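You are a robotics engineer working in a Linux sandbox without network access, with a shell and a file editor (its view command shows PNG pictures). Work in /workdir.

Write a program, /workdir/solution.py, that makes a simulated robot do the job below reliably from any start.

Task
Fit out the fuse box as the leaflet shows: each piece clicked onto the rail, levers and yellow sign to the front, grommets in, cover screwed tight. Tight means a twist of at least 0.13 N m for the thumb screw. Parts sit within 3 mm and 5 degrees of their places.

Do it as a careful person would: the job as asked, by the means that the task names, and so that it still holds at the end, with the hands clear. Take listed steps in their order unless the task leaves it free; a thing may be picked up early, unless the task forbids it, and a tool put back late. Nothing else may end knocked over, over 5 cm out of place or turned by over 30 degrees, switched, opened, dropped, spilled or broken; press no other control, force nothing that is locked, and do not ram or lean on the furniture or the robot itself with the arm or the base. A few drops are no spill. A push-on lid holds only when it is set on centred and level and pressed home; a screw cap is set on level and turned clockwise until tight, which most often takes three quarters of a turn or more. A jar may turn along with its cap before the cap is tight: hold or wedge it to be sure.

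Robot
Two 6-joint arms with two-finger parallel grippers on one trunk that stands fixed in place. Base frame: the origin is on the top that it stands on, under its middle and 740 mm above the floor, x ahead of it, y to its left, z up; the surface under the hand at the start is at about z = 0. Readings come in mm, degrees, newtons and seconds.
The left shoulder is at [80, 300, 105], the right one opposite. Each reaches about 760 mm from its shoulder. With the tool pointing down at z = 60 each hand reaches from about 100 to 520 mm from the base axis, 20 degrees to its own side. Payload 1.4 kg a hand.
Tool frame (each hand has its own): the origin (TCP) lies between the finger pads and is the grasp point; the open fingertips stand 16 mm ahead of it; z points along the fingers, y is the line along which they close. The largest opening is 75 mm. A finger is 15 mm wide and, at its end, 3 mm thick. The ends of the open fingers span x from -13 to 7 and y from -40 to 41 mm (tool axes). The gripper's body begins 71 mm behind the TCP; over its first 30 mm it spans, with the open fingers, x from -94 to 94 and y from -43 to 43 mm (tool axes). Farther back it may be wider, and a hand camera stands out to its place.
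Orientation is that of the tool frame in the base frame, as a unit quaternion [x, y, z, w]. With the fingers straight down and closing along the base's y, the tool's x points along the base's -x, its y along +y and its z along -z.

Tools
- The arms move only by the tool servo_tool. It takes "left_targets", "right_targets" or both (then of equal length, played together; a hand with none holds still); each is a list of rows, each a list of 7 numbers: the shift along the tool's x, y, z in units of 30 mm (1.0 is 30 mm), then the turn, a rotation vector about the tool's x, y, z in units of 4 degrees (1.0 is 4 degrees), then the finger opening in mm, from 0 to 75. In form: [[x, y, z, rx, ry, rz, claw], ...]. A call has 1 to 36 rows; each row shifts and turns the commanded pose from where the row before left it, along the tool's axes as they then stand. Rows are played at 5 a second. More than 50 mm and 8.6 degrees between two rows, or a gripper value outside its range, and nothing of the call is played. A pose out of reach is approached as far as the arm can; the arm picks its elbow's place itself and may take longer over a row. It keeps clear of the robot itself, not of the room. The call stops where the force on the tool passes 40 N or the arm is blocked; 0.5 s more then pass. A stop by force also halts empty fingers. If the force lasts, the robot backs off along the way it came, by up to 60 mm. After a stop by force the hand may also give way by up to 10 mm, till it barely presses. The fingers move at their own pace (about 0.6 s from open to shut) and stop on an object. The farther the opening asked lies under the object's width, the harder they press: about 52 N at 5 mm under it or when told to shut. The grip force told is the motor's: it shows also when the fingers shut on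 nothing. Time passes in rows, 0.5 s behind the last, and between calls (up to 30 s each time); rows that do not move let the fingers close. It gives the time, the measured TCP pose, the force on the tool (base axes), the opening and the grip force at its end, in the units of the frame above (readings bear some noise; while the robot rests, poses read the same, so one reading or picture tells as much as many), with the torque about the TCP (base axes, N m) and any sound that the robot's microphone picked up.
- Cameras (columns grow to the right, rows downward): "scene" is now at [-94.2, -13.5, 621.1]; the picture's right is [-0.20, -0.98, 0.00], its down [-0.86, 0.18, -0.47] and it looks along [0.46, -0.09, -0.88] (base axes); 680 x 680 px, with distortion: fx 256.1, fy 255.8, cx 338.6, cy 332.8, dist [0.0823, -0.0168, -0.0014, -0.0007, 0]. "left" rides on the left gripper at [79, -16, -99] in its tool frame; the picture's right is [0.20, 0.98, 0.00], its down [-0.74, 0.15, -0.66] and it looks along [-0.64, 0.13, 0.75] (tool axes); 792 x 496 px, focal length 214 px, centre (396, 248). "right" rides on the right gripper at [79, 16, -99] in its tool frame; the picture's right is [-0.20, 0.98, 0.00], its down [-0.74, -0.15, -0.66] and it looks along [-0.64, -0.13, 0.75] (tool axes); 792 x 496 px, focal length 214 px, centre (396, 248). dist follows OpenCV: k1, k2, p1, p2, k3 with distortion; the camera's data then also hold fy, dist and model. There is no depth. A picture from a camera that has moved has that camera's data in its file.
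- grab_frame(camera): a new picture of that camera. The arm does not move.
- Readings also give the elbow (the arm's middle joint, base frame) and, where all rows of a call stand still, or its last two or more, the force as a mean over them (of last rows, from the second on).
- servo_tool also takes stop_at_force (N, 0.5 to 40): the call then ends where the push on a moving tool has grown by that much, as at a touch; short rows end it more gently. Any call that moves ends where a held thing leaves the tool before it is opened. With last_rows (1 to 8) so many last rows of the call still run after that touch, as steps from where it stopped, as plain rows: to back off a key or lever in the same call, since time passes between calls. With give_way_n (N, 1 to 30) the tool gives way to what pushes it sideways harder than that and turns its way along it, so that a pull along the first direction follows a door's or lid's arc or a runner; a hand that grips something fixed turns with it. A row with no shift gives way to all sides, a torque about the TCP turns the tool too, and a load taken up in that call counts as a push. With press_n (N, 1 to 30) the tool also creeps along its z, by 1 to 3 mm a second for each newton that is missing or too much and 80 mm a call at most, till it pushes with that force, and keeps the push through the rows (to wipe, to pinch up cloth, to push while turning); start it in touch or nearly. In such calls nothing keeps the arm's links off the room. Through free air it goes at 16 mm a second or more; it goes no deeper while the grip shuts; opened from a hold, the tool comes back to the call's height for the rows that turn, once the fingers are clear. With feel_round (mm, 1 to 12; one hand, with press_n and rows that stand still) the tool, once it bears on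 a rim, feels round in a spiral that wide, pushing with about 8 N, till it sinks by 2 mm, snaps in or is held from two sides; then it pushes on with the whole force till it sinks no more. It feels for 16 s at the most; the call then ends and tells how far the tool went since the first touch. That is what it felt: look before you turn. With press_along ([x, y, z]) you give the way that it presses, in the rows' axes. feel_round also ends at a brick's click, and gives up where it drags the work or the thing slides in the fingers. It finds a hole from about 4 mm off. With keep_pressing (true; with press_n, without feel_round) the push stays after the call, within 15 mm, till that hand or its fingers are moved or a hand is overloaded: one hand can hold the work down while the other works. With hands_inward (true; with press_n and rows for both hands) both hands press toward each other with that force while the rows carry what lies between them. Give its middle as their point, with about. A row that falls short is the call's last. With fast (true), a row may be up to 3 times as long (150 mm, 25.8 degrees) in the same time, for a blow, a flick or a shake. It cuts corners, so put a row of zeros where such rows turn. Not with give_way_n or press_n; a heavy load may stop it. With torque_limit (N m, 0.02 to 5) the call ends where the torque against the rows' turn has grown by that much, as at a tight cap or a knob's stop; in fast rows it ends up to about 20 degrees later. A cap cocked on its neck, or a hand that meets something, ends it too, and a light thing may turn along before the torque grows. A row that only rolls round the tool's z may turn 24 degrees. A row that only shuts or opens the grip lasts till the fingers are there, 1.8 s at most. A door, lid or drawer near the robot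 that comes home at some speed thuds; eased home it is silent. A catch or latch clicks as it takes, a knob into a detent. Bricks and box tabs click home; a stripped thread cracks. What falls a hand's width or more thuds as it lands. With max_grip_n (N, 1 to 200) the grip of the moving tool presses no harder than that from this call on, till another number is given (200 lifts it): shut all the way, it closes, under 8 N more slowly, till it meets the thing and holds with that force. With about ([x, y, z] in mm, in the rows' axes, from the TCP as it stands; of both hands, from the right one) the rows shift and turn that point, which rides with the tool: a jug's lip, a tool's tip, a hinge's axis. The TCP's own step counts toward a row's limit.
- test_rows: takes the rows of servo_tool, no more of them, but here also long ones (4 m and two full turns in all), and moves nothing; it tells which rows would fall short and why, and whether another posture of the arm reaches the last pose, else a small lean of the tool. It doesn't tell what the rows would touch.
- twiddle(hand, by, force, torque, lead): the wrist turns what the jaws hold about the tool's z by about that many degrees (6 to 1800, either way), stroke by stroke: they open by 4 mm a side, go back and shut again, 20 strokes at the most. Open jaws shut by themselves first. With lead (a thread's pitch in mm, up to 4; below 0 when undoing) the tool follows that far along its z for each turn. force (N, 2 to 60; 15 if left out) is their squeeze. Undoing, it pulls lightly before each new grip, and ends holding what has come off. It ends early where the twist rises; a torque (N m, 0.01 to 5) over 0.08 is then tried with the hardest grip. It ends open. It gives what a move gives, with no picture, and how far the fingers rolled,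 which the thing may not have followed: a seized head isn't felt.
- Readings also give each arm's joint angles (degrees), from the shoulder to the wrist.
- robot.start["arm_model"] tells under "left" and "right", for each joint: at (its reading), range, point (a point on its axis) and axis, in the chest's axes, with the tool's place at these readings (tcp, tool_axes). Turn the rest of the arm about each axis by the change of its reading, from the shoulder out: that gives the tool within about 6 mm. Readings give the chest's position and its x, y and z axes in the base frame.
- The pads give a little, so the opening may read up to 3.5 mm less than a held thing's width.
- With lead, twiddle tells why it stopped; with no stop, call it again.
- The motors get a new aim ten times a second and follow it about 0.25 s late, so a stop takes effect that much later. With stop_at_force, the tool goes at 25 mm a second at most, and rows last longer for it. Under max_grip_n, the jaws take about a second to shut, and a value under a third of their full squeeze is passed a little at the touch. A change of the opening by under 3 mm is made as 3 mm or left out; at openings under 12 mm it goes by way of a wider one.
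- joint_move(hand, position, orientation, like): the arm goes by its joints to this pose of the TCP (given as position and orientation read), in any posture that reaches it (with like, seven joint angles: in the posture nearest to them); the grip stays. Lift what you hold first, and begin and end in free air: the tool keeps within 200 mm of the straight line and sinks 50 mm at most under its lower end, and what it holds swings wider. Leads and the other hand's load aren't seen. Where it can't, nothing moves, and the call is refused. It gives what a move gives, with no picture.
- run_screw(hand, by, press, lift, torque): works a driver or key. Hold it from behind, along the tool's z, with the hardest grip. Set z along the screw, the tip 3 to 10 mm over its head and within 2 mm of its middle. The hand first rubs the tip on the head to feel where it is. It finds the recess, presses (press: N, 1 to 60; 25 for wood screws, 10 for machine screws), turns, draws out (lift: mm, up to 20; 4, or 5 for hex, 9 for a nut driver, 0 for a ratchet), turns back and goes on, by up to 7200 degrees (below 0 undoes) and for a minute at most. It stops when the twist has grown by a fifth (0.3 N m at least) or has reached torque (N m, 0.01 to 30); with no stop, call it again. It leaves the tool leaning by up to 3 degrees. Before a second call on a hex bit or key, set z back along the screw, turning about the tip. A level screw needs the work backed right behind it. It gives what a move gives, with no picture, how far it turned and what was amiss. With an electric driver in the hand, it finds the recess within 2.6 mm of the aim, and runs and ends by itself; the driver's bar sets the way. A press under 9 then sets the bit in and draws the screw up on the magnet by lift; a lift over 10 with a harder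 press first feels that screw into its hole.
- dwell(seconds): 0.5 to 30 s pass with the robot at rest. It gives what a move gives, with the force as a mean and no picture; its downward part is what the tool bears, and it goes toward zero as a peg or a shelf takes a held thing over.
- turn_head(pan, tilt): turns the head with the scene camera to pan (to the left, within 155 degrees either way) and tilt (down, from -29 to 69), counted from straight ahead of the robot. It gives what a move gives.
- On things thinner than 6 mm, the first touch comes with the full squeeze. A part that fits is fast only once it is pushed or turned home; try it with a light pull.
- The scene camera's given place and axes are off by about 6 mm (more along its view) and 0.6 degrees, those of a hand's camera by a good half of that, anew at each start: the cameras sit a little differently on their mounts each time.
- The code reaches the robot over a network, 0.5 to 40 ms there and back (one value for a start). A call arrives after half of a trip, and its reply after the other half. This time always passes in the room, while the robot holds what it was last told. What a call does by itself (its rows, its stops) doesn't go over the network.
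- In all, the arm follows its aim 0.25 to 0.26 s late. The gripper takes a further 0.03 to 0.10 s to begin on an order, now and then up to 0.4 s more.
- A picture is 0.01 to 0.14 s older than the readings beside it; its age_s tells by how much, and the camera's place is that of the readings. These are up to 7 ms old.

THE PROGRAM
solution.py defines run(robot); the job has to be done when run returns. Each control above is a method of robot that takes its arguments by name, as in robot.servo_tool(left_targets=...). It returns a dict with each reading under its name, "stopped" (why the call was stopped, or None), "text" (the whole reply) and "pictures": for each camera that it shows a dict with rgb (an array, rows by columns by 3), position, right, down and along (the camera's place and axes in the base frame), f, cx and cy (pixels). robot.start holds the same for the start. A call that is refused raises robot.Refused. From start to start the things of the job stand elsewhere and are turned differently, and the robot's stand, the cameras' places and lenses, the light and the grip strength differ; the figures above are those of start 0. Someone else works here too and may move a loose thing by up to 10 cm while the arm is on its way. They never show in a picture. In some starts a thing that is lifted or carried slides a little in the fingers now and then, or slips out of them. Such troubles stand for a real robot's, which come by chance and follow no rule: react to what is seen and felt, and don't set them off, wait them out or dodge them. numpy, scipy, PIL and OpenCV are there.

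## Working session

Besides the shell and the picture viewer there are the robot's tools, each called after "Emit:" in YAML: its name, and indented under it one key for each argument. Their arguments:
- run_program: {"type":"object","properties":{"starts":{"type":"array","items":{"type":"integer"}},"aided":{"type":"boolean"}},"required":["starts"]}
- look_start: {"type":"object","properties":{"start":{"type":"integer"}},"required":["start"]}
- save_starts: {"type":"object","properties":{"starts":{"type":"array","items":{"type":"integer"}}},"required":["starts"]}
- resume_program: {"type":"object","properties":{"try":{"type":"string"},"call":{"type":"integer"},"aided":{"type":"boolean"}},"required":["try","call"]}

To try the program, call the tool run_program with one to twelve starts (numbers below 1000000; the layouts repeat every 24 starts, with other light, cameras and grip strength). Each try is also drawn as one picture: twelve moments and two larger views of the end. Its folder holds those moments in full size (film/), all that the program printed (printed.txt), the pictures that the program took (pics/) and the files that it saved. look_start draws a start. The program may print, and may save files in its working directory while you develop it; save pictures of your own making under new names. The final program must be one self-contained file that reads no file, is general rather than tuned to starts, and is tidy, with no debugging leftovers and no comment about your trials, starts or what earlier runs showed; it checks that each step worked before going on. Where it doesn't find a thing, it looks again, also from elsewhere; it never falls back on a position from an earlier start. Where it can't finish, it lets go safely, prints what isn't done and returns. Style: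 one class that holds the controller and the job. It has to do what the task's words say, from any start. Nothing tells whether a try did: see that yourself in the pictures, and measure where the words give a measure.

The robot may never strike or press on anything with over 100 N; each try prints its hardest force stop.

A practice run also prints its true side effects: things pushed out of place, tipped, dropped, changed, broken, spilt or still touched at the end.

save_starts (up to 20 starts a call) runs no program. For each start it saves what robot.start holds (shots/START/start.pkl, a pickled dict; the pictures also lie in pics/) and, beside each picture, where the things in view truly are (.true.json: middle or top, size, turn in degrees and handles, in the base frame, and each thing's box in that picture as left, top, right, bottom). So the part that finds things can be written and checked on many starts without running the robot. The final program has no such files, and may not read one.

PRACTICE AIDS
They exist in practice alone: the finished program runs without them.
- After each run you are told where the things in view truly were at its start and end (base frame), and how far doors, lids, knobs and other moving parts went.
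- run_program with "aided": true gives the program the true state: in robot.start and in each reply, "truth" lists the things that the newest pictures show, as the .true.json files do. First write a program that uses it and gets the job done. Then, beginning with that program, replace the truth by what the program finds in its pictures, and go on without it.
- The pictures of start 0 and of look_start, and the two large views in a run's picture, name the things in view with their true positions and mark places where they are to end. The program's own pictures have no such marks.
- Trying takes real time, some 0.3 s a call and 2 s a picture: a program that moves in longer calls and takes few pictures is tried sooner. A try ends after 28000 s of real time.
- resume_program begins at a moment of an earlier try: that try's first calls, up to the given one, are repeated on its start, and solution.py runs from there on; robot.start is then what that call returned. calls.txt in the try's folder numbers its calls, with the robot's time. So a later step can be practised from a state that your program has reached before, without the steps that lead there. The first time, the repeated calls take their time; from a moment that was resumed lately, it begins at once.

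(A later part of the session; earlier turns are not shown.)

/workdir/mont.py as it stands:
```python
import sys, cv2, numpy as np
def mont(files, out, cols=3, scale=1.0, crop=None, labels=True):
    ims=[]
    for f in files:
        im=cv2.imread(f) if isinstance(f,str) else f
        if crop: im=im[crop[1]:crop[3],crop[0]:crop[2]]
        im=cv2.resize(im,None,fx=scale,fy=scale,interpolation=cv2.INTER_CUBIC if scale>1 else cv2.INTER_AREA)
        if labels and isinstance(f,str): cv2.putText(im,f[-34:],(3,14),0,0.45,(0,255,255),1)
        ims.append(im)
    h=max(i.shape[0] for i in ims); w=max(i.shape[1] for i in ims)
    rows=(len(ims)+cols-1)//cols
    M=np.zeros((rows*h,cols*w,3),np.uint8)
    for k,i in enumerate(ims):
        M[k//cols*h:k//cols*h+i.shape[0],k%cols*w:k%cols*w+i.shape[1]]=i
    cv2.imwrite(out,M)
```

Emit:
run_program:
  starts: [312,313,314,315,316,317,318,319,320,321,322,323]

```text
start 312: the program ran to its end; ended at 4350 s after 1920 calls; force stops 1, the hardest at 40 N; side effects: none; picture: runs/061_start312/film.png
truly, at the start (base frame, mm): cable grommet middle [707.0, -506.0, 13.0], turned 84.0 degrees; cable grommet middle [775.0, -383.0, 13.0], turned -67.0 degrees; fuse box cover middle [595.0, -380.0, 10.0], turned 44.0 degrees; isolator middle [401.0, -7.0, 18.0], turned 101.0 degrees; trip switch middle [-28.0, 146.0, 18.0], turned -162.0 degrees; cooker trip middle [272.0, -15.0, 35.0], turned 126.0 degrees; ring trip middle [320.0, -329.0, 9.0], turned 114.0 degrees; heater trip middle [236.0, 154.0, 9.0], turned 107.0 degrees; shed trip middle [142.0, -222.0, 9.0], turned 122.0 degrees; lighting trip middle [152.0, 57.0, 9.0], turned -59.0 degrees; lighting trip middle [76.0, -99.0, 9.0], turned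 63.0 degrees; blanking piece middle [311.0, 66.0, 9.0], turned 72.0 degrees; thumb screw middle [624.0, -525.0, 19.0], turned -45.0 degrees; thumb screw middle [663.0, -564.0, 19.0], turned -45.0 degrees; leaflet middle [552.0, 57.0, 133.0], turned -45.0 degrees
truly, at the end (base frame, mm): cable grommet middle [388.0, -93.0, 56.0], turned -45.0 degrees; fuse box cover middle [377.0, -187.0, 80.0], turned -45.0 degrees; heater trip middle [366.0, -175.0, 55.0], turned -45.0 degrees; shed trip middle [353.0, -162.0, 55.0], turned -45.0 degrees; lighting trip middle [340.0, -149.0, 55.0], turned -45.0 degrees; lighting trip middle [327.0, -136.0, 55.0], turned -45.0 degrees; blanking piece middle [315.0, -124.0, 51.0], turned 135.0 degrees; thumb screw middle [285.0, -94.0, 79.0], turned -40.0 degrees
Trying again: the grasp of the cable grommet missed.
Trying again: the cable grommet was out of reach.
Trying again: the cable grommet is not where it was.
Trying again: the yellow trip switch was out of reach.
Trying again: the blue heater trip slipped out.
Trying again: the black shed trip was out of reach.
Trying again: the blanking piece slipped out.
Trying again: the blanking piece is out of reach.
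Trying again: the blanking piece is not where it was.
Trying again: the blanking piece was out of reach.
Trying again: the blanking piece does not click in.
Trying again: the grasp of the thumb screw missed.
Trying again: the grasp of the thumb screw missed.
Trying again: the grasp of the thumb screw missed.
The fuse box is fitted out.

start 313: the program ran to its end; ended at 2413 s after 1103 calls; force stops 0; side effects: none; picture: runs/061_start313/film.png
truly, at the start (base frame, mm): cable grommet middle [290.0, -65.0, 13.0], turned -117.0 degrees; cable grommet middle [394.0, -54.0, 13.0], turned -104.0 degrees; fuse box cover middle [273.0, 69.0, 10.0], turned 3.0 degrees; isolator middle [338.0, 661.0, 18.0], turned -94.0 degrees; trip switch middle [462.0, 697.0, 18.0], turned 58.0 degrees; cooker trip middle [223.0, 728.0, 9.0], turned 6.0 degrees; ring trip middle [422.0, 546.0, 9.0], turned -6.0 degrees; heater trip middle [95.0, 520.0, 9.0], turned -138.0 degrees; shed trip middle [74.0, 659.0, 9.0], turned -124.0 degrees; lighting trip middle [163.0, 855.0, 9.0], turned -72.0 degrees; lighting trip middle [303.0, 766.0, 9.0], turned -164.0 degrees; blanking piece middle [268.0, 558.0, 31.0], turned 71.0 degrees; thumb screw middle [220.0, -63.0, 19.0], turned -90.0 degrees; thumb screw middle [220.0, -117.0, 19.0], turned -90.0 degrees; leaflet middle [579.0, 400.0, 133.0], turned -90.0 degrees
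truly, at the end (base frame, mm): fuse box cover middle [285.0, 350.0, 80.0], turned -90.0 degrees; isolator middle [285.0, 269.0, 55.0], turned -90.0 degrees; trip switch middle [285.0, 305.0, 55.0], turned -90.0 degrees; cooker trip middle [285.0, 332.0, 55.0], turned -90.0 degrees; ring trip middle [285.0, 350.0, 55.0], turned -90.0 degrees; heater trip middle [285.0, 368.0, 55.0], turned -90.0 degrees; shed trip middle [285.0, 386.0, 55.0], turned -90.0 degrees; lighting trip middle [285.0, 422.0, 55.0], turned -90.0 degrees; lighting trip middle [285.0, 404.0, 55.0], turned -90.0 degrees; blanking piece middle [285.0, 440.0, 51.0], turned 90.0 degrees; thumb screw middle [285.0, 482.0, 79.0], turned 15.0 degrees; thumb screw middle [285.0, 218.0, 78.0], turned 177.0 degrees
Trying again: the cable grommet is not where it was.
Trying again: the hand is held up.
The fuse box is fitted out.

start 314: the program ran to its end; ended at 1220 s after 183 calls; force stops 0; side effects: none; picture: runs/061_start314/film.png
truly, at the start (base frame, mm): cable grommet middle [331.0, -112.0, 13.0], turned 63.0 degrees; cable grommet middle [280.0, -120.0, 13.0], turned -117.0 degrees; fuse box cover middle [349.0, 54.0, 10.0], turned -3.0 degrees; isolator middle [306.0, 580.0, 18.0], turned 180.0 degrees; trip switch middle [268.0, 853.0, 18.0], turned -97.0 degrees; cooker trip middle [65.0, 717.0, 9.0], turned 69.0 degrees; ring trip middle [60.0, 514.0, 9.0], turned 118.0 degrees; heater trip middle [347.0, 802.0, 9.0], turned 150.0 degrees; shed trip middle [201.0, 675.0, 9.0], turned 154.0 degrees; lighting trip middle [473.0, 777.0, 9.0], turned 104.0 degrees; lighting trip middle [449.0, 663.0, 9.0], turned -131.0 degrees; blanking piece middle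 [312.0, 669.0, 31.0], turned -115.0 degrees; thumb screw middle [220.0, -63.0, 19.0], turned -90.0 degrees; thumb screw middle [220.0, -117.0, 19.0], turned -90.0 degrees; leaflet middle [490.0, 384.0, 133.0], turned -88.0 degrees
truly, at the end (base frame, mm): cable grommet middle [307.0, -98.0, 7.0], turned 53.0 degrees; cable grommet middle [255.0, -110.0, 7.0], turned -111.0 degrees; fuse box cover middle [306.0, 87.0, 10.0], turned -3.0 degrees; isolator middle [306.0, 580.0, 18.0], turned 180.0 degrees; trip switch middle [268.0, 853.0, 18.0], turned -97.0 degrees; cooker trip middle [65.0, 717.0, 9.0], turned 69.0 degrees; ring trip middle [60.0, 514.0, 9.0], turned 118.0 degrees; heater trip middle [347.0, 802.0, 9.0], turned 150.0 degrees; shed trip middle [201.0, 675.0, 9.0], turned 154.0 degrees; lighting trip middle [473.0, 777.0, 9.0], turned 104.0 degrees; lighting trip middle [449.0, 663.0, 9.0], turned -131.0 degrees; blanking piece middle [312.0, 669.0, 31.0], turned -115.0 degrees; thumb screw middle [220.0, -63.0, 19.0], turned -90.0 degrees; thumb screw middle [220.0, -117.0, 19.0], turned -90.0 degrees; leaflet middle [490.0, 384.0, 133.0], turned -88.0 degrees
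Trying again: the cable grommet is not where it was.
Trying again: the cable grommet is not where it was.
Trying again: the cable grommet is not where it was.
Trying again: the cable grommet is not where it was.
Trying again: the cable grommet is not where it was.
Trying again: the cable grommet is not where it was.
Trying again: the cable grommet is not where it was.
Trying again: the cable grommet is not where it was.
Stopped: no more tries.
Not done: cable grommet, cable grommet, red isolator, yellow trip switch, orange cooker trip, purple ring trip, blue heater trip, black shed trip, green lighting trip, green lighting trip, blanking piece, secure, cover, thumb screw, thumb screw, tighten, tighten.

start 315: the program ran to its end; ended at 1940 s after 1029 calls; force stops 0; side effects: none; picture: runs/061_start315/film.png
truly, at the start (base frame, mm): cable grommet middle [335.0, -82.0, 13.0], turned -92.0 degrees; cable grommet middle [295.0, -104.0, 13.0], turned -104.0 degrees; fuse box cover middle [230.0, 88.0, 10.0], turned -17.0 degrees; isolator middle [224.0, 823.0, 18.0], turned -111.0 degrees; trip switch middle [79.0, 514.0, 18.0], turned 18.0 degrees; cooker trip middle [251.0, 706.0, 9.0], turned 125.0 degrees; ring trip middle [217.0, 591.0, 9.0], turned 57.0 degrees; heater trip middle [134.0, 758.0, 9.0], turned 6.0 degrees; shed trip middle [343.0, 619.0, 9.0], turned -176.0 degrees; lighting trip middle [461.0, 690.0, 9.0], turned -113.0 degrees; lighting trip middle [410.0, 837.0, 9.0], turned -54.0 degrees; blanking piece middle [414.0, 511.0, 9.0], turned -119.0 degrees; thumb screw middle [220.0, -63.0, 19.0], turned -90.0 degrees; thumb screw middle [220.0, -117.0, 19.0], turned -90.0 degrees; leaflet middle [579.0,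 400.0, 133.0], turned -90.0 degrees
truly, at the end (base frame, mm): cable grommet middle [359.0, 410.0, 56.0], turned 90.0 degrees; fuse box cover middle [284.0, 349.0, 80.0], turned -90.0 degrees; isolator middle [285.0, 269.0, 55.0], turned -90.0 degrees; trip switch middle [285.0, 305.0, 55.0], turned -90.0 degrees; cooker trip middle [285.0, 332.0, 55.0], turned -90.0 degrees; ring trip middle [285.0, 350.0, 55.0], turned -90.0 degrees; heater trip middle [285.0, 368.0, 55.0], turned -90.0 degrees; shed trip middle [285.0, 386.0, 55.0], turned -90.0 degrees; lighting trip middle [285.0, 404.0, 55.0], turned -90.0 degrees; lighting trip middle [285.0, 422.0, 55.0], turned -90.0 degrees; thumb screw middle [285.0, 218.0, 79.0], turned 27.0 degrees
Trying again: the hand is held up.
Trying again: the yellow trip switch slipped out.
Trying again: the green lighting trip slipped out.
Trying again: the green lighting trip slipped out.
The fuse box is fitted out.

start 316: the program ran to its end; ended at 2186 s after 594 calls; force stops 0; side effects: none; picture: runs/061_start316/film.png
truly, at the start (base frame, mm): cable grommet middle [317.0, -79.0, 13.0], turned -64.0 degrees; cable grommet middle [376.0, -119.0, 13.0], turned -58.0 degrees; fuse box cover middle [236.0, 59.0, 10.0], turned 7.0 degrees; isolator middle [536.0, 690.0, 18.0], turned -35.0 degrees; trip switch middle [0.0, 601.0, 18.0], turned 74.0 degrees; cooker trip middle [348.0, 870.0, 9.0], turned -3.0 degrees; ring trip middle [120.0, 750.0, 9.0], turned -165.0 degrees; heater trip middle [396.0, 550.0, 35.0], turned 74.0 degrees; shed trip middle [248.0, 665.0, 9.0], turned -151.0 degrees; lighting trip middle [385.0, 683.0, 9.0], turned -58.0 degrees; lighting trip middle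 [422.0, 457.0, 9.0], turned 25.0 degrees; blanking piece middle [236.0, 811.0, 31.0], turned 17.0 degrees; thumb screw middle [220.0, -63.0, 19.0], turned -90.0 degrees; thumb screw middle [220.0, -117.0, 19.0], turned -90.0 degrees; leaflet middle [579.0, 400.0, 133.0], turned -90.0 degrees
truly, at the end (base frame, mm): cable grommet middle [358.0, 410.0, 56.0], turned 90.0 degrees; cable grommet middle [358.0, 290.0, 56.0], turned -90.0 degrees; fuse box cover middle [236.0, 59.0, 10.0], turned 7.0 degrees; isolator middle [371.0, 664.0, 35.0], turned -124.0 degrees; trip switch middle [0.0, 601.0, 18.0], turned 74.0 degrees; cooker trip middle [348.0, 870.0, 9.0], turned -3.0 degrees; ring trip middle [120.0, 750.0, 9.0], turned -165.0 degrees; heater trip middle [396.0, 550.0, 35.0], turned 74.0 degrees; shed trip middle [248.0, 665.0, 9.0], turned -151.0 degrees; lighting trip middle [385.0, 683.0, 9.0], turned -97.0 degrees; lighting trip middle [422.0, 457.0, 9.0], turned 25.0 degrees; blanking piece middle [236.0, 811.0, 31.0], turned 17.0 degrees; thumb screw middle [220.0, -63.0, 19.0], turned -90.0 degrees; thumb screw middle [220.0, -117.0, 19.0], turned -90.0 degrees
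Trying again: the red isolator slipped out.
Stopped: no red isolator is to be seen.
Not done: red isolator, yellow trip switch, orange cooker trip, purple ring trip, blue heater trip, black shed trip, green lighting trip, green lighting trip, blanking piece, secure, cover, thumb screw, thumb screw, tighten, tighten.

start 317: the program ran to its end; ended at 2314 s after 1154 calls; force stops 0; side effects: none; picture: runs/061_start317/film.png
truly, at the start (base frame, mm): cable grommet middle [199.0, -675.0, 13.0], turned -82.0 degrees; cable grommet middle [325.0, -784.0, 13.0], turned -21.0 degrees; fuse box cover middle [386.0, -635.0, 10.0], turned 3.0 degrees; isolator middle [410.0, -367.0, 18.0], turned -177.0 degrees; trip switch middle [409.0, -265.0, 18.0], turned 0.0 degrees; cooker trip middle [114.0, -154.0, 9.0], turned -136.0 degrees; ring trip middle [439.0, 133.0, 9.0], turned 40.0 degrees; heater trip middle [216.0, 141.0, 9.0], turned 74.0 degrees; shed trip middle [288.0, -83.0, 9.0], turned 124.0 degrees; lighting trip middle [322.0, 170.0, 9.0], turned 170.0 degrees; lighting trip middle [119.0, 9.0, 9.0], turned -80.0 degrees; blanking piece middle [435.0, -40.0, 9.0], turned 113.0 degrees; thumb screw middle [220.0, -763.0, 19.0], turned -90.0 degrees; thumb screw middle [220.0, -817.0, 19.0], turned -90.0 degrees; leaflet middle [568.0, -314.0, 133.0], turned -92.0 degrees
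truly, at the end (base frame, mm): fuse box cover middle [285.0, -350.0, 80.0], turned -90.0 degrees; isolator middle [285.0, -431.0, 55.0], turned -90.0 degrees; trip switch middle [285.0, -395.0, 55.0], turned -90.0 degrees; ring trip middle [285.0, -350.0, 55.0], turned -90.0 degrees; lighting trip middle [285.0, -278.0, 55.0], turned -90.0 degrees; lighting trip middle [285.0, -296.0, 55.0], turned -90.0 degrees; blanking piece middle [285.0, -260.0, 51.0], turned -90.0 degrees; thumb screw middle [285.0, -218.0, 79.0], turned -151.0 degrees; thumb screw middle [285.0, -482.0, 79.0], turned -100.0 degrees
Trying again: the red isolator is not where it was.
Trying again: the purple ring trip slipped out.
Trying again: the hand is held up.
Trying again: the blanking piece is out of reach.
Trying again: the grasp of the blanking piece missed.
Trying again: the grasp of the blanking piece missed.
Trying again: the grasp of the thumb screw missed.
The fuse box is fitted out.

start 318: the program ran to its end; ended at 1739 s after 984 calls; force stops 0; side effects: none; picture: runs/061_start318/film.png
truly, at the start (base frame, mm): cable grommet middle [295.0, -101.0, 13.0], turned -75.0 degrees; cable grommet middle [396.0, -80.0, 13.0], turned -121.0 degrees; fuse box cover middle [374.0, 72.0, 10.0], turned 3.0 degrees; isolator middle [201.0, 654.0, 18.0], turned -9.0 degrees; trip switch middle [410.0, 650.0, 18.0], turned -103.0 degrees; cooker trip middle [542.0, 718.0, 9.0], turned -60.0 degrees; ring trip middle [298.0, 592.0, 9.0], turned -1.0 degrees; heater trip middle [179.0, 872.0, 9.0], turned 142.0 degrees; shed trip middle [45.0, 676.0, 9.0], turned 58.0 degrees; lighting trip middle [72.0, 490.0, 9.0], turned 96.0 degrees; lighting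 trip middle [425.0, 516.0, 9.0], turned -7.0 degrees; blanking piece middle [350.0, 828.0, 9.0], turned -86.0 degrees; thumb screw middle [220.0, -63.0, 19.0], turned -90.0 degrees; thumb screw middle [220.0, -117.0, 19.0], turned -90.0 degrees; leaflet middle [579.0, 415.0, 133.0], turned -90.0 degrees
truly, at the end (base frame, mm): fuse box cover middle [285.0, 350.0, 80.0], turned -90.0 degrees; isolator middle [285.0, 269.0, 55.0], turned -90.0 degrees; trip switch middle [285.0, 305.0, 55.0], turned -90.0 degrees; cooker trip middle [285.0, 332.0, 55.0], turned -90.0 degrees; ring trip middle [285.0, 350.0, 55.0], turned -90.0 degrees; heater trip middle [285.0, 368.0, 55.0], turned -90.0 degrees; shed trip middle [285.0, 386.0, 55.0], turned -90.0 degrees; lighting trip middle [285.0, 404.0, 55.0], turned -90.0 degrees; lighting trip middle [285.0, 422.0, 55.0], turned -90.0 degrees; blanking piece middle [285.0, 440.0, 51.0], turned -90.0 degrees; thumb screw middle [285.0, 482.0, 79.0], turned 29.0 degrees; thumb screw middle [285.0, 218.0, 79.0], turned -102.0 degrees
Trying again: the yellow trip switch slipped out.
Trying again: the green lighting trip slipped out.
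Trying again: the cover slipped out.
The fuse box is fitted out.

start 319: the program ran to its end; ended at 1881 s after 991 calls; force stops 0; side effects: none; picture: runs/061_start319/film.png
truly, at the start (base frame, mm): cable grommet middle [432.0, -84.0, 13.0], turned -72.0 degrees; cable grommet middle [303.0, -111.0, 13.0], turned -70.0 degrees; fuse box cover middle [378.0, 64.0, 10.0], turned 2.0 degrees; isolator middle [13.0, 487.0, 18.0], turned 2.0 degrees; trip switch middle [407.0, 459.0, 18.0], turned -170.0 degrees; cooker trip middle [127.0, 462.0, 9.0], turned 142.0 degrees; ring trip middle [59.0, 666.0, 9.0], turned 103.0 degrees; heater trip middle [205.0, 664.0, 9.0], turned -19.0 degrees; shed trip middle [331.0, 588.0, 9.0], turned -22.0 degrees; lighting trip middle [164.0, 888.0, 9.0], turned 43.0 degrees; lighting trip middle [395.0, 842.0, 9.0], turned -54.0 degrees; blanking piece middle [506.0, 688.0, 9.0], turned -47.0 degrees; thumb screw middle [220.0, -63.0, 19.0], turned -90.0 degrees; thumb screw middle [220.0, -117.0, 19.0], turned -90.0 degrees; leaflet middle [585.0, 392.0, 133.0], turned -89.0 degrees
truly, at the end (base frame, mm): fuse box cover middle [285.0, 351.0, 80.0], turned -90.0 degrees; isolator middle [285.0, 269.0, 55.0], turned -90.0 degrees; trip switch middle [285.0, 305.0, 55.0], turned -90.0 degrees; cooker trip middle [285.0, 332.0, 55.0], turned -90.0 degrees; ring trip middle [285.0, 350.0, 55.0], turned -90.0 degrees; heater trip middle [285.0, 368.0, 55.0], turned -90.0 degrees; shed trip middle [285.0, 386.0, 55.0], turned -90.0 degrees; lighting trip middle [285.0, 404.0, 55.0], turned -90.0 degrees; lighting trip middle [285.0, 422.0, 55.0], turned -90.0 degrees; blanking piece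 middle [285.0, 440.0, 51.0], turned -90.0 degrees; thumb screw middle [285.0, 482.0, 79.0], turned 13.0 degrees; thumb screw middle [285.0, 218.0, 79.0], turned 105.0 degrees
Trying again: the thumb screw slipped out.
The fuse box is fitted out.

start 320: the program ran to its end; ended at 2530 s after 1191 calls; force stops 0; side effects: none; picture: runs/061_start320/film.png
truly, at the start (base frame, mm): cable grommet middle [449.0, -86.0, 13.0], turned -139.0 degrees; cable grommet middle [288.0, -95.0, 13.0], turned -107.0 degrees; fuse box cover middle [347.0, 52.0, 10.0], turned -2.0 degrees; isolator middle [482.0, 694.0, 18.0], turned 90.0 degrees; trip switch middle [146.0, 873.0, 18.0], turned 99.0 degrees; cooker trip middle [85.0, 741.0, 9.0], turned -160.0 degrees; ring trip middle [143.0, 544.0, 9.0], turned 115.0 degrees; heater trip middle [476.0, 803.0, 9.0], turned 163.0 degrees; shed trip middle [287.0, 687.0, 9.0], turned -94.0 degrees; lighting trip middle [366.0, 584.0, 9.0], turned 84.0 degrees; lighting trip middle [302.0, 814.0, 9.0], turned -109.0 degrees; blanking piece middle [172.0, 651.0, 31.0], turned -72.0 degrees; thumb screw middle [220.0, -63.0, 19.0], turned -90.0 degrees; thumb screw middle [220.0, -117.0, 19.0], turned -90.0 degrees; leaflet middle [565.0, 381.0, 133.0], turned -89.0 degrees
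truly, at the end (base frame, mm): fuse box cover middle [285.0, 350.0, 80.0], turned -90.0 degrees; isolator middle [285.0, 269.0, 55.0], turned -90.0 degrees; trip switch middle [285.0, 305.0, 55.0], turned -90.0 degrees; cooker trip middle [285.0, 332.0, 55.0], turned -90.0 degrees; ring trip middle [285.0, 350.0, 55.0], turned -90.0 degrees; heater trip middle [285.0, 368.0, 55.0], turned -90.0 degrees; shed trip middle [285.0, 386.0, 55.0], turned -90.0 degrees; lighting trip middle [285.0, 422.0, 55.0], turned -90.0 degrees; lighting trip middle [285.0, 404.0, 55.0], turned -90.0 degrees; blanking piece middle [285.0, 440.0, 51.0], turned -90.0 degrees; thumb screw middle [285.0, 482.0, 78.0], turned 111.0 degrees; thumb screw middle [285.0, 218.0, 79.0], turned -135.0 degrees; leaflet middle [565.0, 381.0, 133.0], turned -89.0 degrees
Trying again: the red isolator slipped out.
Trying again: the purple ring trip slipped out.
Trying again: the blue heater trip slipped out.
Trying again: the black shed trip slipped out.
Trying again: the black shed trip slipped out.
The fuse box is fitted out.

start 321: the program ran to its end; ended at 1851 s after 990 calls; force stops 0; side effects: none; picture: runs/061_start321/film.png
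truly, at the start (base frame, mm): cable grommet middle [297.0, -71.0, 13.0], turned -29.0 degrees; cable grommet middle [427.0, -67.0, 13.0], turned -125.0 degrees; fuse box cover middle [315.0, 53.0, 10.0], turned 1.0 degrees; isolator middle [419.0, 375.0, 18.0], turned -23.0 degrees; trip switch middle [122.0, 717.0, 18.0], turned 125.0 degrees; cooker trip middle [233.0, 705.0, 9.0], turned 177.0 degrees; ring trip middle [72.0, 500.0, 9.0], turned 160.0 degrees; heater trip middle [329.0, 821.0, 9.0], turned -71.0 degrees; shed trip middle [197.0, 583.0, 9.0], turned -72.0 degrees; lighting trip middle [414.0, 522.0, 9.0], turned -95.0 degrees; lighting trip middle [216.0, 893.0, 9.0], turned 3.0 degrees; blanking piece middle [328.0, 615.0, 9.0], turned 90.0 degrees; thumb screw middle [220.0, -63.0, 19.0], turned -90.0 degrees; thumb screw middle [220.0, -117.0, 19.0], turned -90.0 degrees; leaflet middle [579.0, 400.0, 133.0], turned -90.0 degrees
truly, at the end (base frame, mm): fuse box cover middle [286.0, 350.0, 80.0], turned -90.0 degrees; isolator middle [285.0, 269.0, 55.0], turned -90.0 degrees; trip switch middle [285.0, 305.0, 55.0], turned -90.0 degrees; cooker trip middle [285.0, 332.0, 55.0], turned -90.0 degrees; ring trip middle [285.0, 350.0, 55.0], turned -90.0 degrees; heater trip middle [285.0, 368.0, 55.0], turned -90.0 degrees; shed trip middle [285.0, 386.0, 55.0], turned -90.0 degrees; lighting trip middle [285.0, 404.0, 55.0], turned -90.0 degrees; thumb screw middle [285.0, 218.0, 79.0], turned 27.0 degrees
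The fuse box is fitted out.

start 322: the program ran to its end; ended at 2190 s after 1147 calls; force stops 0; side effects: none; picture: runs/061_start322/film.png
truly, at the start (base frame, mm): cable grommet middle [257.0, -163.0, 13.0], turned -82.0 degrees; cable grommet middle [362.0, -165.0, 13.0], turned -85.0 degrees; fuse box cover middle [294.0, 3.0, 10.0], turned -5.0 degrees; isolator middle [329.0, 535.0, 18.0], turned -132.0 degrees; trip switch middle [454.0, 637.0, 18.0], turned 111.0 degrees; cooker trip middle [190.0, 607.0, 9.0], turned -65.0 degrees; ring trip middle [23.0, 548.0, 9.0], turned -19.0 degrees; heater trip middle [358.0, 770.0, 9.0], turned 39.0 degrees; shed trip middle [28.0, 688.0, 9.0], turned 128.0 degrees; lighting trip middle [390.0, 349.0, 9.0], turned -52.0 degrees; lighting trip middle [181.0, 521.0, 9.0], turned 62.0 degrees; blanking piece middle [133.0, 814.0, 9.0], turned 3.0 degrees; thumb screw middle [170.0, -113.0, 19.0], turned -90.0 degrees; thumb screw middle [170.0, -167.0, 19.0], turned -90.0 degrees; leaflet middle [529.0, 350.0, 133.0], turned -90.0 degrees
truly, at the end (base frame, mm): fuse box cover middle [235.0, 300.0, 80.0], turned -90.0 degrees; isolator middle [235.0, 219.0, 55.0], turned -90.0 degrees; trip switch middle [235.0, 255.0, 55.0], turned -90.0 degrees; cooker trip middle [235.0, 282.0, 55.0], turned -90.0 degrees; ring trip middle [235.0, 300.0, 55.0], turned -90.0 degrees; heater trip middle [235.0, 318.0, 55.0], turned -90.0 degrees; shed trip middle [235.0, 336.0, 55.0], turned -90.0 degrees; lighting trip middle [235.0, 372.0, 55.0], turned -90.0 degrees; lighting trip middle [235.0, 354.0, 55.0], turned -90.0 degrees; blanking piece middle [235.0, 390.0, 51.0], turned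 -90.0 degrees; thumb screw middle [235.0, 168.0, 79.0], turned -25.0 degrees
Trying again: the orange cooker trip slipped out.
Trying again: the purple ring trip did not stay as it was set down.
Trying again: the black shed trip slipped out.
The fuse box is fitted out.

start 323: the program ran to its end; ended at 1895 s after 1042 calls; force stops 0; side effects: none; picture: runs/061_start323/film.png
truly, at the start (base frame, mm): cable grommet middle [407.0, -67.0, 13.0], turned -98.0 degrees; cable grommet middle [343.0, -91.0, 13.0], turned -106.0 degrees; fuse box cover middle [317.0, 47.0, 10.0], turned -2.0 degrees; isolator middle [383.0, 585.0, 18.0], turned 132.0 degrees; trip switch middle [492.0, 789.0, 18.0], turned -109.0 degrees; cooker trip middle [414.0, 393.0, 9.0], turned 91.0 degrees; ring trip middle [414.0, 671.0, 9.0], turned -15.0 degrees; heater trip middle [135.0, 703.0, 9.0], turned 44.0 degrees; shed trip middle [250.0, 735.0, 9.0], turned -168.0 degrees; lighting trip middle [34.0, 516.0, 9.0], turned -27.0 degrees; lighting trip middle [257.0, 864.0, 9.0], turned 107.0 degrees; blanking piece middle [270.0, 618.0, 9.0], turned 166.0 degrees; thumb screw middle [220.0, -63.0, 19.0], turned -90.0 degrees; thumb screw middle [220.0, -117.0, 19.0], turned -90.0 degrees; leaflet middle [579.0, 400.0, 133.0], turned -90.0 degrees
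truly, at the end (base frame, mm): cable grommet middle [358.0, 410.0, 56.0], turned 90.0 degrees; fuse box cover middle [284.0, 349.0, 80.0], turned -90.0 degrees; isolator middle [285.0, 269.0, 55.0], turned -90.0 degrees; trip switch middle [285.0, 305.0, 55.0], turned -90.0 degrees; cooker trip middle [285.0, 332.0, 55.0], turned -90.0 degrees; ring trip middle [285.0, 350.0, 55.0], turned -90.0 degrees; heater trip middle [285.0, 368.0, 55.0], turned -90.0 degrees; thumb screw middle [285.0, 218.0, 79.0], turned 177.0 degrees
Trying again: the red isolator slipped out.
Trying again: the purple ring trip slipped out.
Trying again: the blue heater trip slipped out.
Trying again: the green lighting trip slipped out.
The fuse box is fitted out.
```

```bash
cd /workdir && ls runs/061_start314 runs/061_start314/pics | head -30; ls runs/061_start314/pics | wc -l; ls runs/061_start316/pics | wc -l; cat ov.py
```

```text
runs/061_start314:
calls.txt
film
film.png
pics
printed.txt
solution.py

runs/061_start314/pics:
000_left.json
000_left.png
000_right.json
000_right.png
000_scene.json
000_scene.png
001_scene.json
001_scene.png
007_scene.json
007_scene.png
015_left.json
015_left.png
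017_left.json
017_left.png
018_left.json
018_left.png
022_left.json
022_left.png
026_left.json
026_left.png
029_left.json
112
310
"""overlay viewer: ov.py RUN[:start] k,k,k [crop|auto] """
import sys,pickle,glob
from core import *
from mont import mont
def folder(run):
    a=str(run).split(':'); return glob.glob('/workdir/runs/%03d_*%s'%(int(a[0]),'start'+a[1] if len(a)>1 else ''))[0]
def load(run,k):
    f=folder(run); m=pickle.load(open(f+'/log/%03d.pkl'%k,'rb')); im=cv2.imread(f+'/log/%03d.png'%k)[:,:,::-1].astype('f4')/255
    v=Record(image=np.ascontiguousarray(im),pose=m['pose'],focal=m['focal'],centre=m['centre'],size=np.array(im.shape[1::-1]),valid=cv2.erode(im.any(2).astype('u1'),np.ones((11,11),'u1'))>0,slopes={},tool=m['tool'],meta=m,k=k)
    v.own=[(gripper(m['hand'],round(m['width'])),m['tool'])] if m['tool'] is not None else []
    if 'reading' in m:
        f=object.__new__(FuseBoxFitter); f.reading=m['reading']; f.arms={h:Record(stand=a,zero=z) for h,(a,z) in m['arms'].items()}
        v.own=v.own+f.robot_bodies(m['cam'])
    return v
def bodies(v,skip=None):
    T=list(v.meta['things'])
    if skip is not None:
        c=[i for i,t in enumerate(T) if t[0]==skip[0]]
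        if c: T.pop(min(c,key=lambda i:norm(T[i][1][:3,3]-skip[1][:3,3])))
    return v.own+[(model(k).shape,p) for k,p,_ in T]
def draw(v,fits=None,crop=None,size=(860,540),gamma=.75,label=''):
    fits=v.meta['fits'] if fits is None else fits; P=[]
    for k,p in fits:
        e=outline(v,model(k).shape,p,bodies(v,(k,p)))
        if len(e.points):
            o,w=probe(v,e,2); P.append((e.pixels,(w>.3)&(abs(o)<.8),k))
    if crop=='auto' and P:
        u=min(P,key=lambda p:model(p[2]).shape.radius)[0]; c=(u.min(0)+u.max(0))/2; h=np.maximum((u.max(0)-u.min(0))/2+25,(64,40)); crop=(*np.maximum(c-h,0).astype(int),*np.minimum(c+h,v.size).astype(int))
    elif crop in(None,'auto'): crop=(0,0,*v.size)
    x0,y0,x1,y1=crop; s=min(size[0]/(x1-x0),size[1]/(y1-y0))
    z=(np.clip(cv2.resize(v.image[y0:y1,x0:x1,::-1],None,fx=s,fy=s,interpolation=cv2.INTER_CUBIC),0,1)**gamma*255).astype('u1')
    for u,g,_ in P:
        for p,ok in zip(u,g): cv2.circle(z,tuple((((p-(x0,y0)+.5)*s-.5)*16).astype(int).tolist()),14,(0,255,0) if ok else (0,0,255),-1,cv2.LINE_AA,4)
    cv2.putText(z,'%d %s'%(v.k,label),(3,16),0,.6,(0,255,255),2); return z
if __name__=='__main__':
    ks=[int(k) for k in sys.argv[2].split(',')]; crop=sys.argv[3] if len(sys.argv)>3 else None
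    if crop and ',' in crop: crop=tuple(map(int,crop.split(',')))
    cols=2 if len(ks)<5 else 3
    mont([draw(load(sys.argv[1],k),crop=crop,size=(800,500) if cols==2 else (560,350),fits=[] if len(sys.argv)>4 else None) for k in ks],'v/a.png',min(cols,len(ks)))
```

View /workdir/runs/061_start314/film.png

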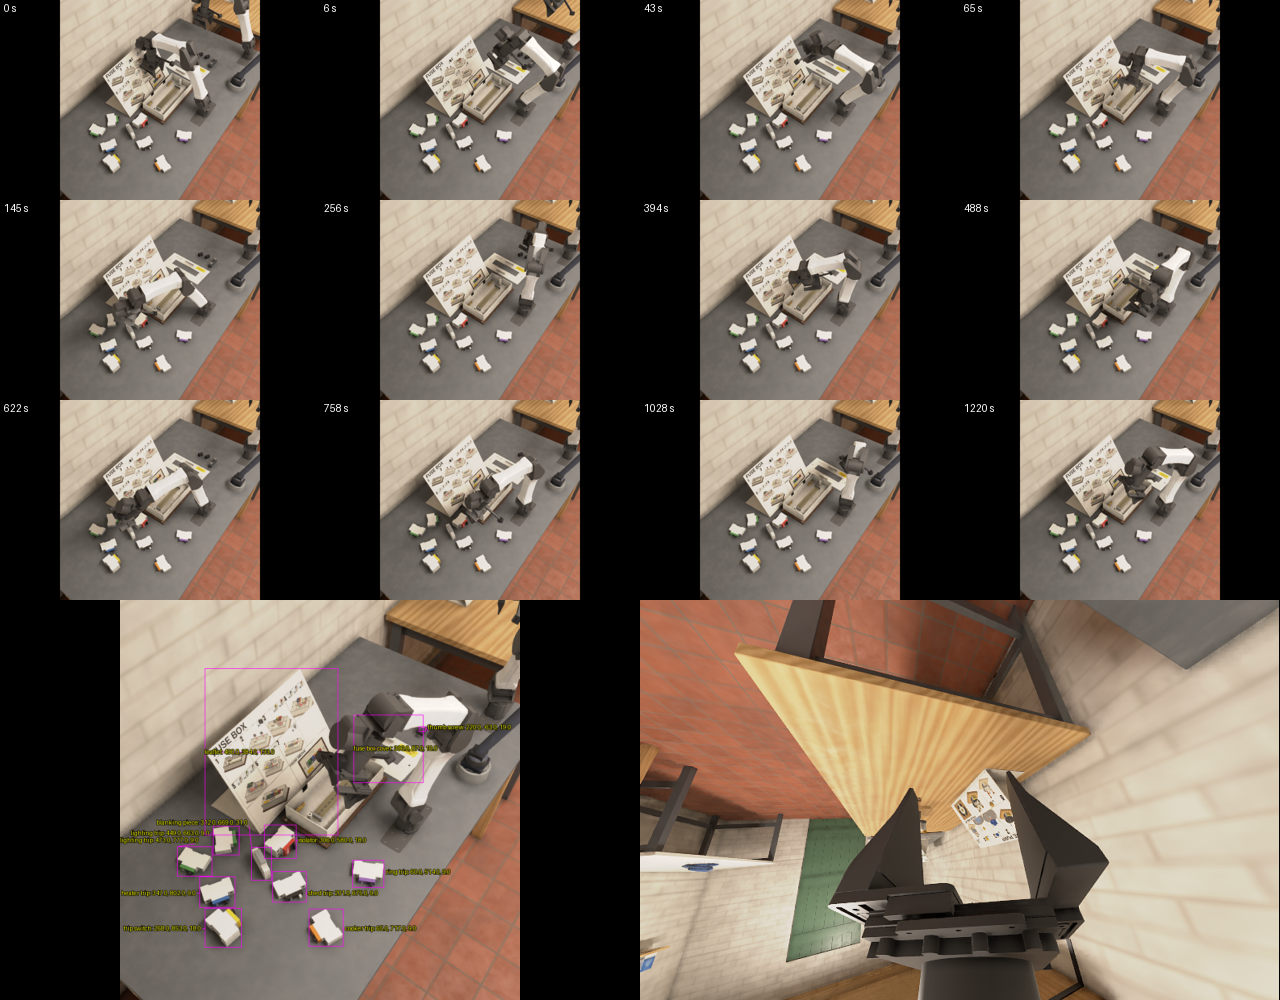

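```bash
cd /workdir && ls runs/061_start314/pics/*.png | xargs -n1 basename | tr '\n' ' '; echo; sed -n 60,183p runs/061_start314/calls.txt | cut -c1-90 | awk '{printf "%s | ", $0} END {print ""}' | cut -c1-5000; cat mont.py
```

```text
000_left.png 000_right.png 000_scene.png 001_scene.png 007_scene.png 015_left.png 017_left.png 018_left.png 022_left.png 026_left.png 029_left.png 033_left.png 037_left.png 041_left.png 044_left.png 048_left.png 052_left.png 056_left.png 060_left.png 065_left.png 069_left.png 073_left.png 077_left.png 081_left.png 085_left.png 089_left.png 094_left.png 098_left.png 102_left.png 106_left.png 110_left.png 114_left.png 118_left.png 123_left.png 127_left.png 130_left.png 134_left.png 137_left.png 141_left.png 144_left.png 150_left.png 155_left.png 158_left.png 163_left.png 168_left.png 172_left.png 177_left.png 181_left.png 184_left.png 188_left.png 193_left.png 198_left.png 201_left.png 206_left.png 211_left.png 215_left.png 
60 290.8 s joint_move | 61 290.8 s grab_frame | 62 326.2 s servo_tool | 63 326.9 s joint_move | 64 326.9 s grab_frame | 65 359.7 s servo_tool | 66 360.4 s joint_move | 67 360.4 s grab_frame | 68 393.6 s servo_tool | 69 394.3 s joint_move | 70 394.4 s grab_frame | 71 418.8 s servo_tool | 72 419.5 s joint_move | 73 420.4 s servo_tool | 74 420.4 s grab_frame | 75 454.4 s servo_tool | 76 455.1 s joint_move | 77 455.2 s grab_frame | 78 488.5 s servo_tool | 79 489.2 s joint_move | 80 489.3 s grab_frame | 81 521.6 s servo_tool | 82 522.4 s joint_move | 83 522.4 s grab_frame | 84 554.6 s servo_tool | 85 555.4 s joint_move | 86 555.4 s grab_frame | 87 589.3 s servo_tool | 88 590.1 s joint_move | 89 590.1 s grab_frame | 90 621.9 s servo_tool | 91 622.6 s joint_move | 92 622.6 s grab_frame | 93 656.8 s servo_tool | 94 657.5 s joint_move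 | 95 658.3 s servo_tool | 96 658.3 s grab_frame | 97 690.8 s servo_tool | 98 691.6 s joint_move | 99 691.6 s grab_frame | 100 724.1 s servo_tool | 101 724.9 s joint_move | 102 724.9 s grab_frame | 103 757.9 s servo_tool | 104 758.6 s joint_move | 105 758.6 s grab_frame | 106 791.4 s servo_tool | 107 792.1 s joint_move | 108 792.1 s grab_frame | 109 826.7 s servo_tool | 110 827.4 s joint_move | 111 827.4 s grab_frame | 112 860.2 s servo_tool | 113 860.9 s joint_move | 114 861.0 s grab_frame | 115 895.9 s servo_tool | 116 900.6 s servo_tool | 117 901.4 s joint_move | 118 902.3 s servo_tool | 119 902.3 s grab_frame | 120 903.9 s servo_tool | 121 906.6 s servo_tool | 122 907.3 s joint_move | 123 908.2 s servo_tool | 124 908.3 s grab_frame | 125 939.2 s servo_tool | 126 939.9 s joint_move | 127 940.0 s grab_frame | 128 973.3 s servo_tool | 129 974.0 s joint_move | 130 975.0 s servo_tool | 131 975.0 s grab_frame | 132 976.5 s servo_tool | 133 985.4 s servo_tool | 134 986.1 s joint_move | 135 987.2 s servo_tool | 136 987.3 s grab_frame | 137 989.0 s servo_tool | 138 993.1 s servo_tool | 139 993.9 s joint_move | 140 993.9 s grab_frame | 141 1028.0 s servo_tool | 142 1028.8 s joint_move | 143 1029.9 s servo_tool | 144 1030.0 s grab_frame | 145 1031.5 s servo_tool | 146 1036.4 s servo_tool | 147 1037.1 s joint_move | 148 1037.2 s grab_frame | 149 1071.7 s servo_tool | 150 1072.5 s joint_move | 151 1072.5 s grab_frame | 152 1074.0 s servo_tool | 153 1077.9 s servo_tool | 154 1078.7 s joint_move | 155 1078.7 s grab_frame | 156 1108.8 s servo_tool | 157 1109.5 s joint_move | 158 1111.1 s servo_tool | 159 1111.1 s grab_frame | 160 1112.6 s servo_tool | 161 1116.3 s servo_tool | 162 1117.0 s joint_move | 163 1118.0 s servo_tool | 164 1118.0 s grab_frame | 165 1135.4 s servo_tool | 166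 1136.1 s joint_move | 167 1136.1 s grab_frame | 168 1166.2 s servo_tool | 169 1166.9 s joint_move | 170 1168.2 s servo_tool | 171 1168.3 s grab_frame | 172 1170.2 s servo_tool | 173 1173.3 s servo_tool | 174 1174.0 s joint_move | 175 1175.0 s servo_tool | 176 1175.0 s grab_frame | 177 1209.8 s servo_tool | 178 1210.5 s joint_move | 179 1211.8 s servo_tool | 180 1211.9 s grab_frame | 181 1213.4 s servo_tool | 182 1219.2 s servo_tool | 183 1219.9 s joint_move | 
import sys, cv2, numpy as np
def mont(files, out, cols=3, scale=1.0, crop=None, labels=True):
    ims=[]
    for f in files:
        im=cv2.imread(f) if isinstance(f,str) else f
        if crop: im=im[crop[1]:crop[3],crop[0]:crop[2]]
        im=cv2.resize(im,None,fx=scale,fy=scale,interpolation=cv2.INTER_CUBIC if scale>1 else cv2.INTER_AREA)
        if labels and isinstance(f,str): cv2.putText(im,f[-34:],(3,14),0,0.45,(0,255,255),1)
        ims.append(im)
    h=max(i.shape[0] for i in ims); w=max(i.shape[1] for i in ims)
    rows=(len(ims)+cols-1)//cols
    M=np.zeros((rows*h,cols*w,3),np.uint8)
    for k,i in enumerate(ims):
        M[k//cols*h:k//cols*h+i.shape[0],k%cols*w:k%cols*w+i.shape[1]]=i
    cv2.imwrite(out,M)
```

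```bash
cd /workdir && python -c "
from mont import mont
f='runs/061_start314/pics/%03d_left.png'
mont([f%k for k in (52,56,60,65,69,73,77,81,85,89,94,98)],'v/a.png',3,.68)"; sed -n 1,59p runs/061_start314/calls.txt | cut -c1-90 | awk '{printf "%s | ", $0} END {print ""}' | sed 's/servo_tool/S/g; s/joint_move/J/g; s/grab_frame/G/g'
```

```text
1 0.1 s G | 2 0.9 s J | 3 3.3 s S | 4 4.0 s J | 5 6.3 s S | 6 6.4 s G | 7 26.9 s S | 8 27.7 s J | 9 29.9 s S | 10 30.6 s J | 11 32.2 s S | 12 32.2 s G | 13 33.6 s S | 14 33.6 s G | 15 33.9 s G | 16 38.0 s S | 17 38.7 s J | 18 38.8 s G | 19 42.5 s S | 20 43.3 s J | 21 43.3 s G | 22 47.0 s S | 23 47.7 s J | 24 47.7 s G | 25 53.5 s S | 26 54.2 s J | 27 54.2 s G | 28 58.3 s S | 29 59.0 s J | 30 59.0 s G | 31 63.8 s S | 32 64.5 s J | 33 64.6 s G | 34 68.3 s S | 35 69.1 s J | 36 69.1 s G | 37 72.0 s S | 38 72.7 s J | 39 72.8 s G | 40 77.1 s S | 41 77.9 s J | 42 77.9 s G | 43 112.2 s S | 44 113.0 s J | 45 113.0 s G | 46 145.3 s S | 47 146.1 s J | 48 146.1 s G | 49 181.1 s S | 50 181.8 s J | 51 182.8 s S | 52 182.8 s G | 53 219.3 s S | 54 220.1 s J | 55 220.1 s G | 56 255.6 s S | 57 256.3 s J | 58 256.3 s G | 59 290.1 s S | 
```

View /workdir/v/a.png

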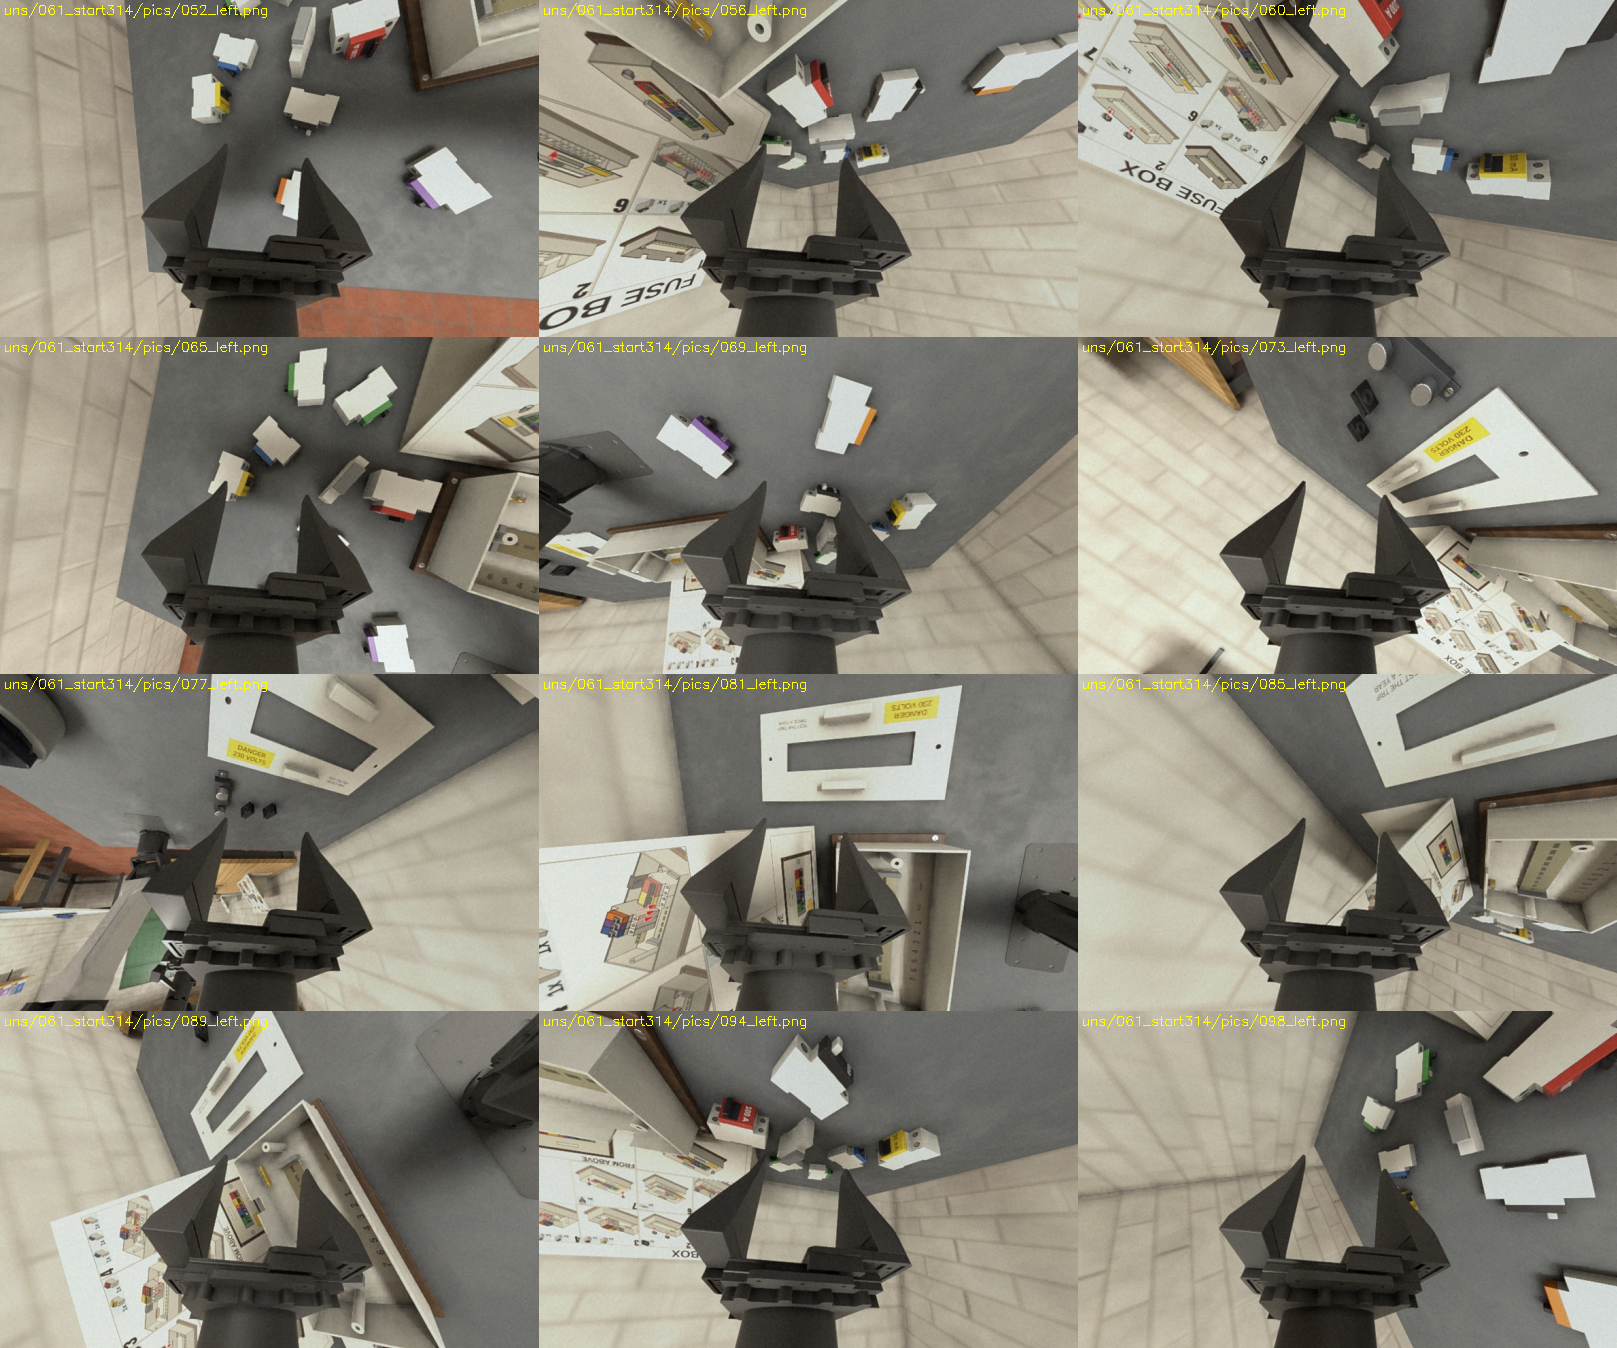

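Emit:
save_starts:
  starts: [314,316]

```text
shots/314: start.pkl, pics/000_scene.true.json, pics/000_right.true.json, pics/000_left.true.json
shots/316: start.pkl, pics/000_scene.true.json, pics/000_right.true.json, pics/000_left.true.json
```

```bash
cd /workdir && cat runs/061_start314/pics/015_left.json; echo; cat runs/061_start314/pics/007_scene.json; echo; grep -n "def make_view" -A22 src/3_vision.py; grep -n "def camera_pose" -A8 src/3_vision.py
```

```text
{"position": [137.3, 300.8, 284.7], "right": [-0.3609, 0.9108, -0.2005], "down": [0.388, 0.3421, 0.8558], "along": [0.848, 0.2311, -0.4769], "f": 213.5, "cx": 396.0, "cy": 248.0, "age_s": 0.107}
{"position": [-237.7, 1135.2, 1227.4], "right": [-0.8112, -0.5847, 0.0], "down": [-0.4578, 0.6351, -0.6222], "along": [0.3638, -0.5047, -0.7829], "f": 852.2, "cx": 338.6, "cy": 332.8, "fy": 851.3, "dist": [0.0823, -0.0168, -0.0014, -0.0007, 0], "model": "radial", "age_s": 0.111}
18:def make_view(picture, pose):
19-    """A picture freed of distortion, with its camera."""
20-    focal = np.array([picture['f'], picture.get('fy', picture['f'])], float)
21-    centre = np.array([picture['cx'], picture['cy']]) - .5
22-    image = np.asarray(picture['rgb'], 'f4') / 255
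23-    if np.any(picture.get('dist', 0)):
24-        matrix = np.array([[focal[0], 0, centre[0]], [0, focal[1], centre[1]], [0, 0, 1]])
25-        image = cv2.undistort(image, matrix, np.array(picture['dist'], float))
26-    valid = cv2.erode(image.any(2).astype('u1'), np.ones((11, 11), 'u1')) > 0
27-    return Record(image=image, valid=valid, pose=pose, focal=focal, centre=centre,
28-                  size=np.array(image.shape[1::-1]), own=[], slopes={})
29-
30-
31-def project(view, points):
32-    local = (points - view.pose[:3, 3]) @ view.pose[:3, :3]
33-    return local[..., :2] / np.maximum(local[..., 2:], 1e-3) * view.focal + view.centre
34-
35-
36-def rays(view, pixels):
37-    flat = (pixels - view.centre) / view.focal
38-    return unit(np.concatenate([flat, np.ones_like(flat[..., :1])], -1)) @ view.pose[:3, :3].T
39-
40-
11:def camera_pose(picture):
12-    pose = shift(*picture['position'])
13-    u, _, v = np.linalg.svd(np.stack([picture['right'], picture['down'], picture['along']], 1))
14-    pose[:3, :3] = u @ v
15-    return pose
16-
17-
18-def make_view(picture, pose):
19-    """A picture freed of distortion, with its camera."""
```

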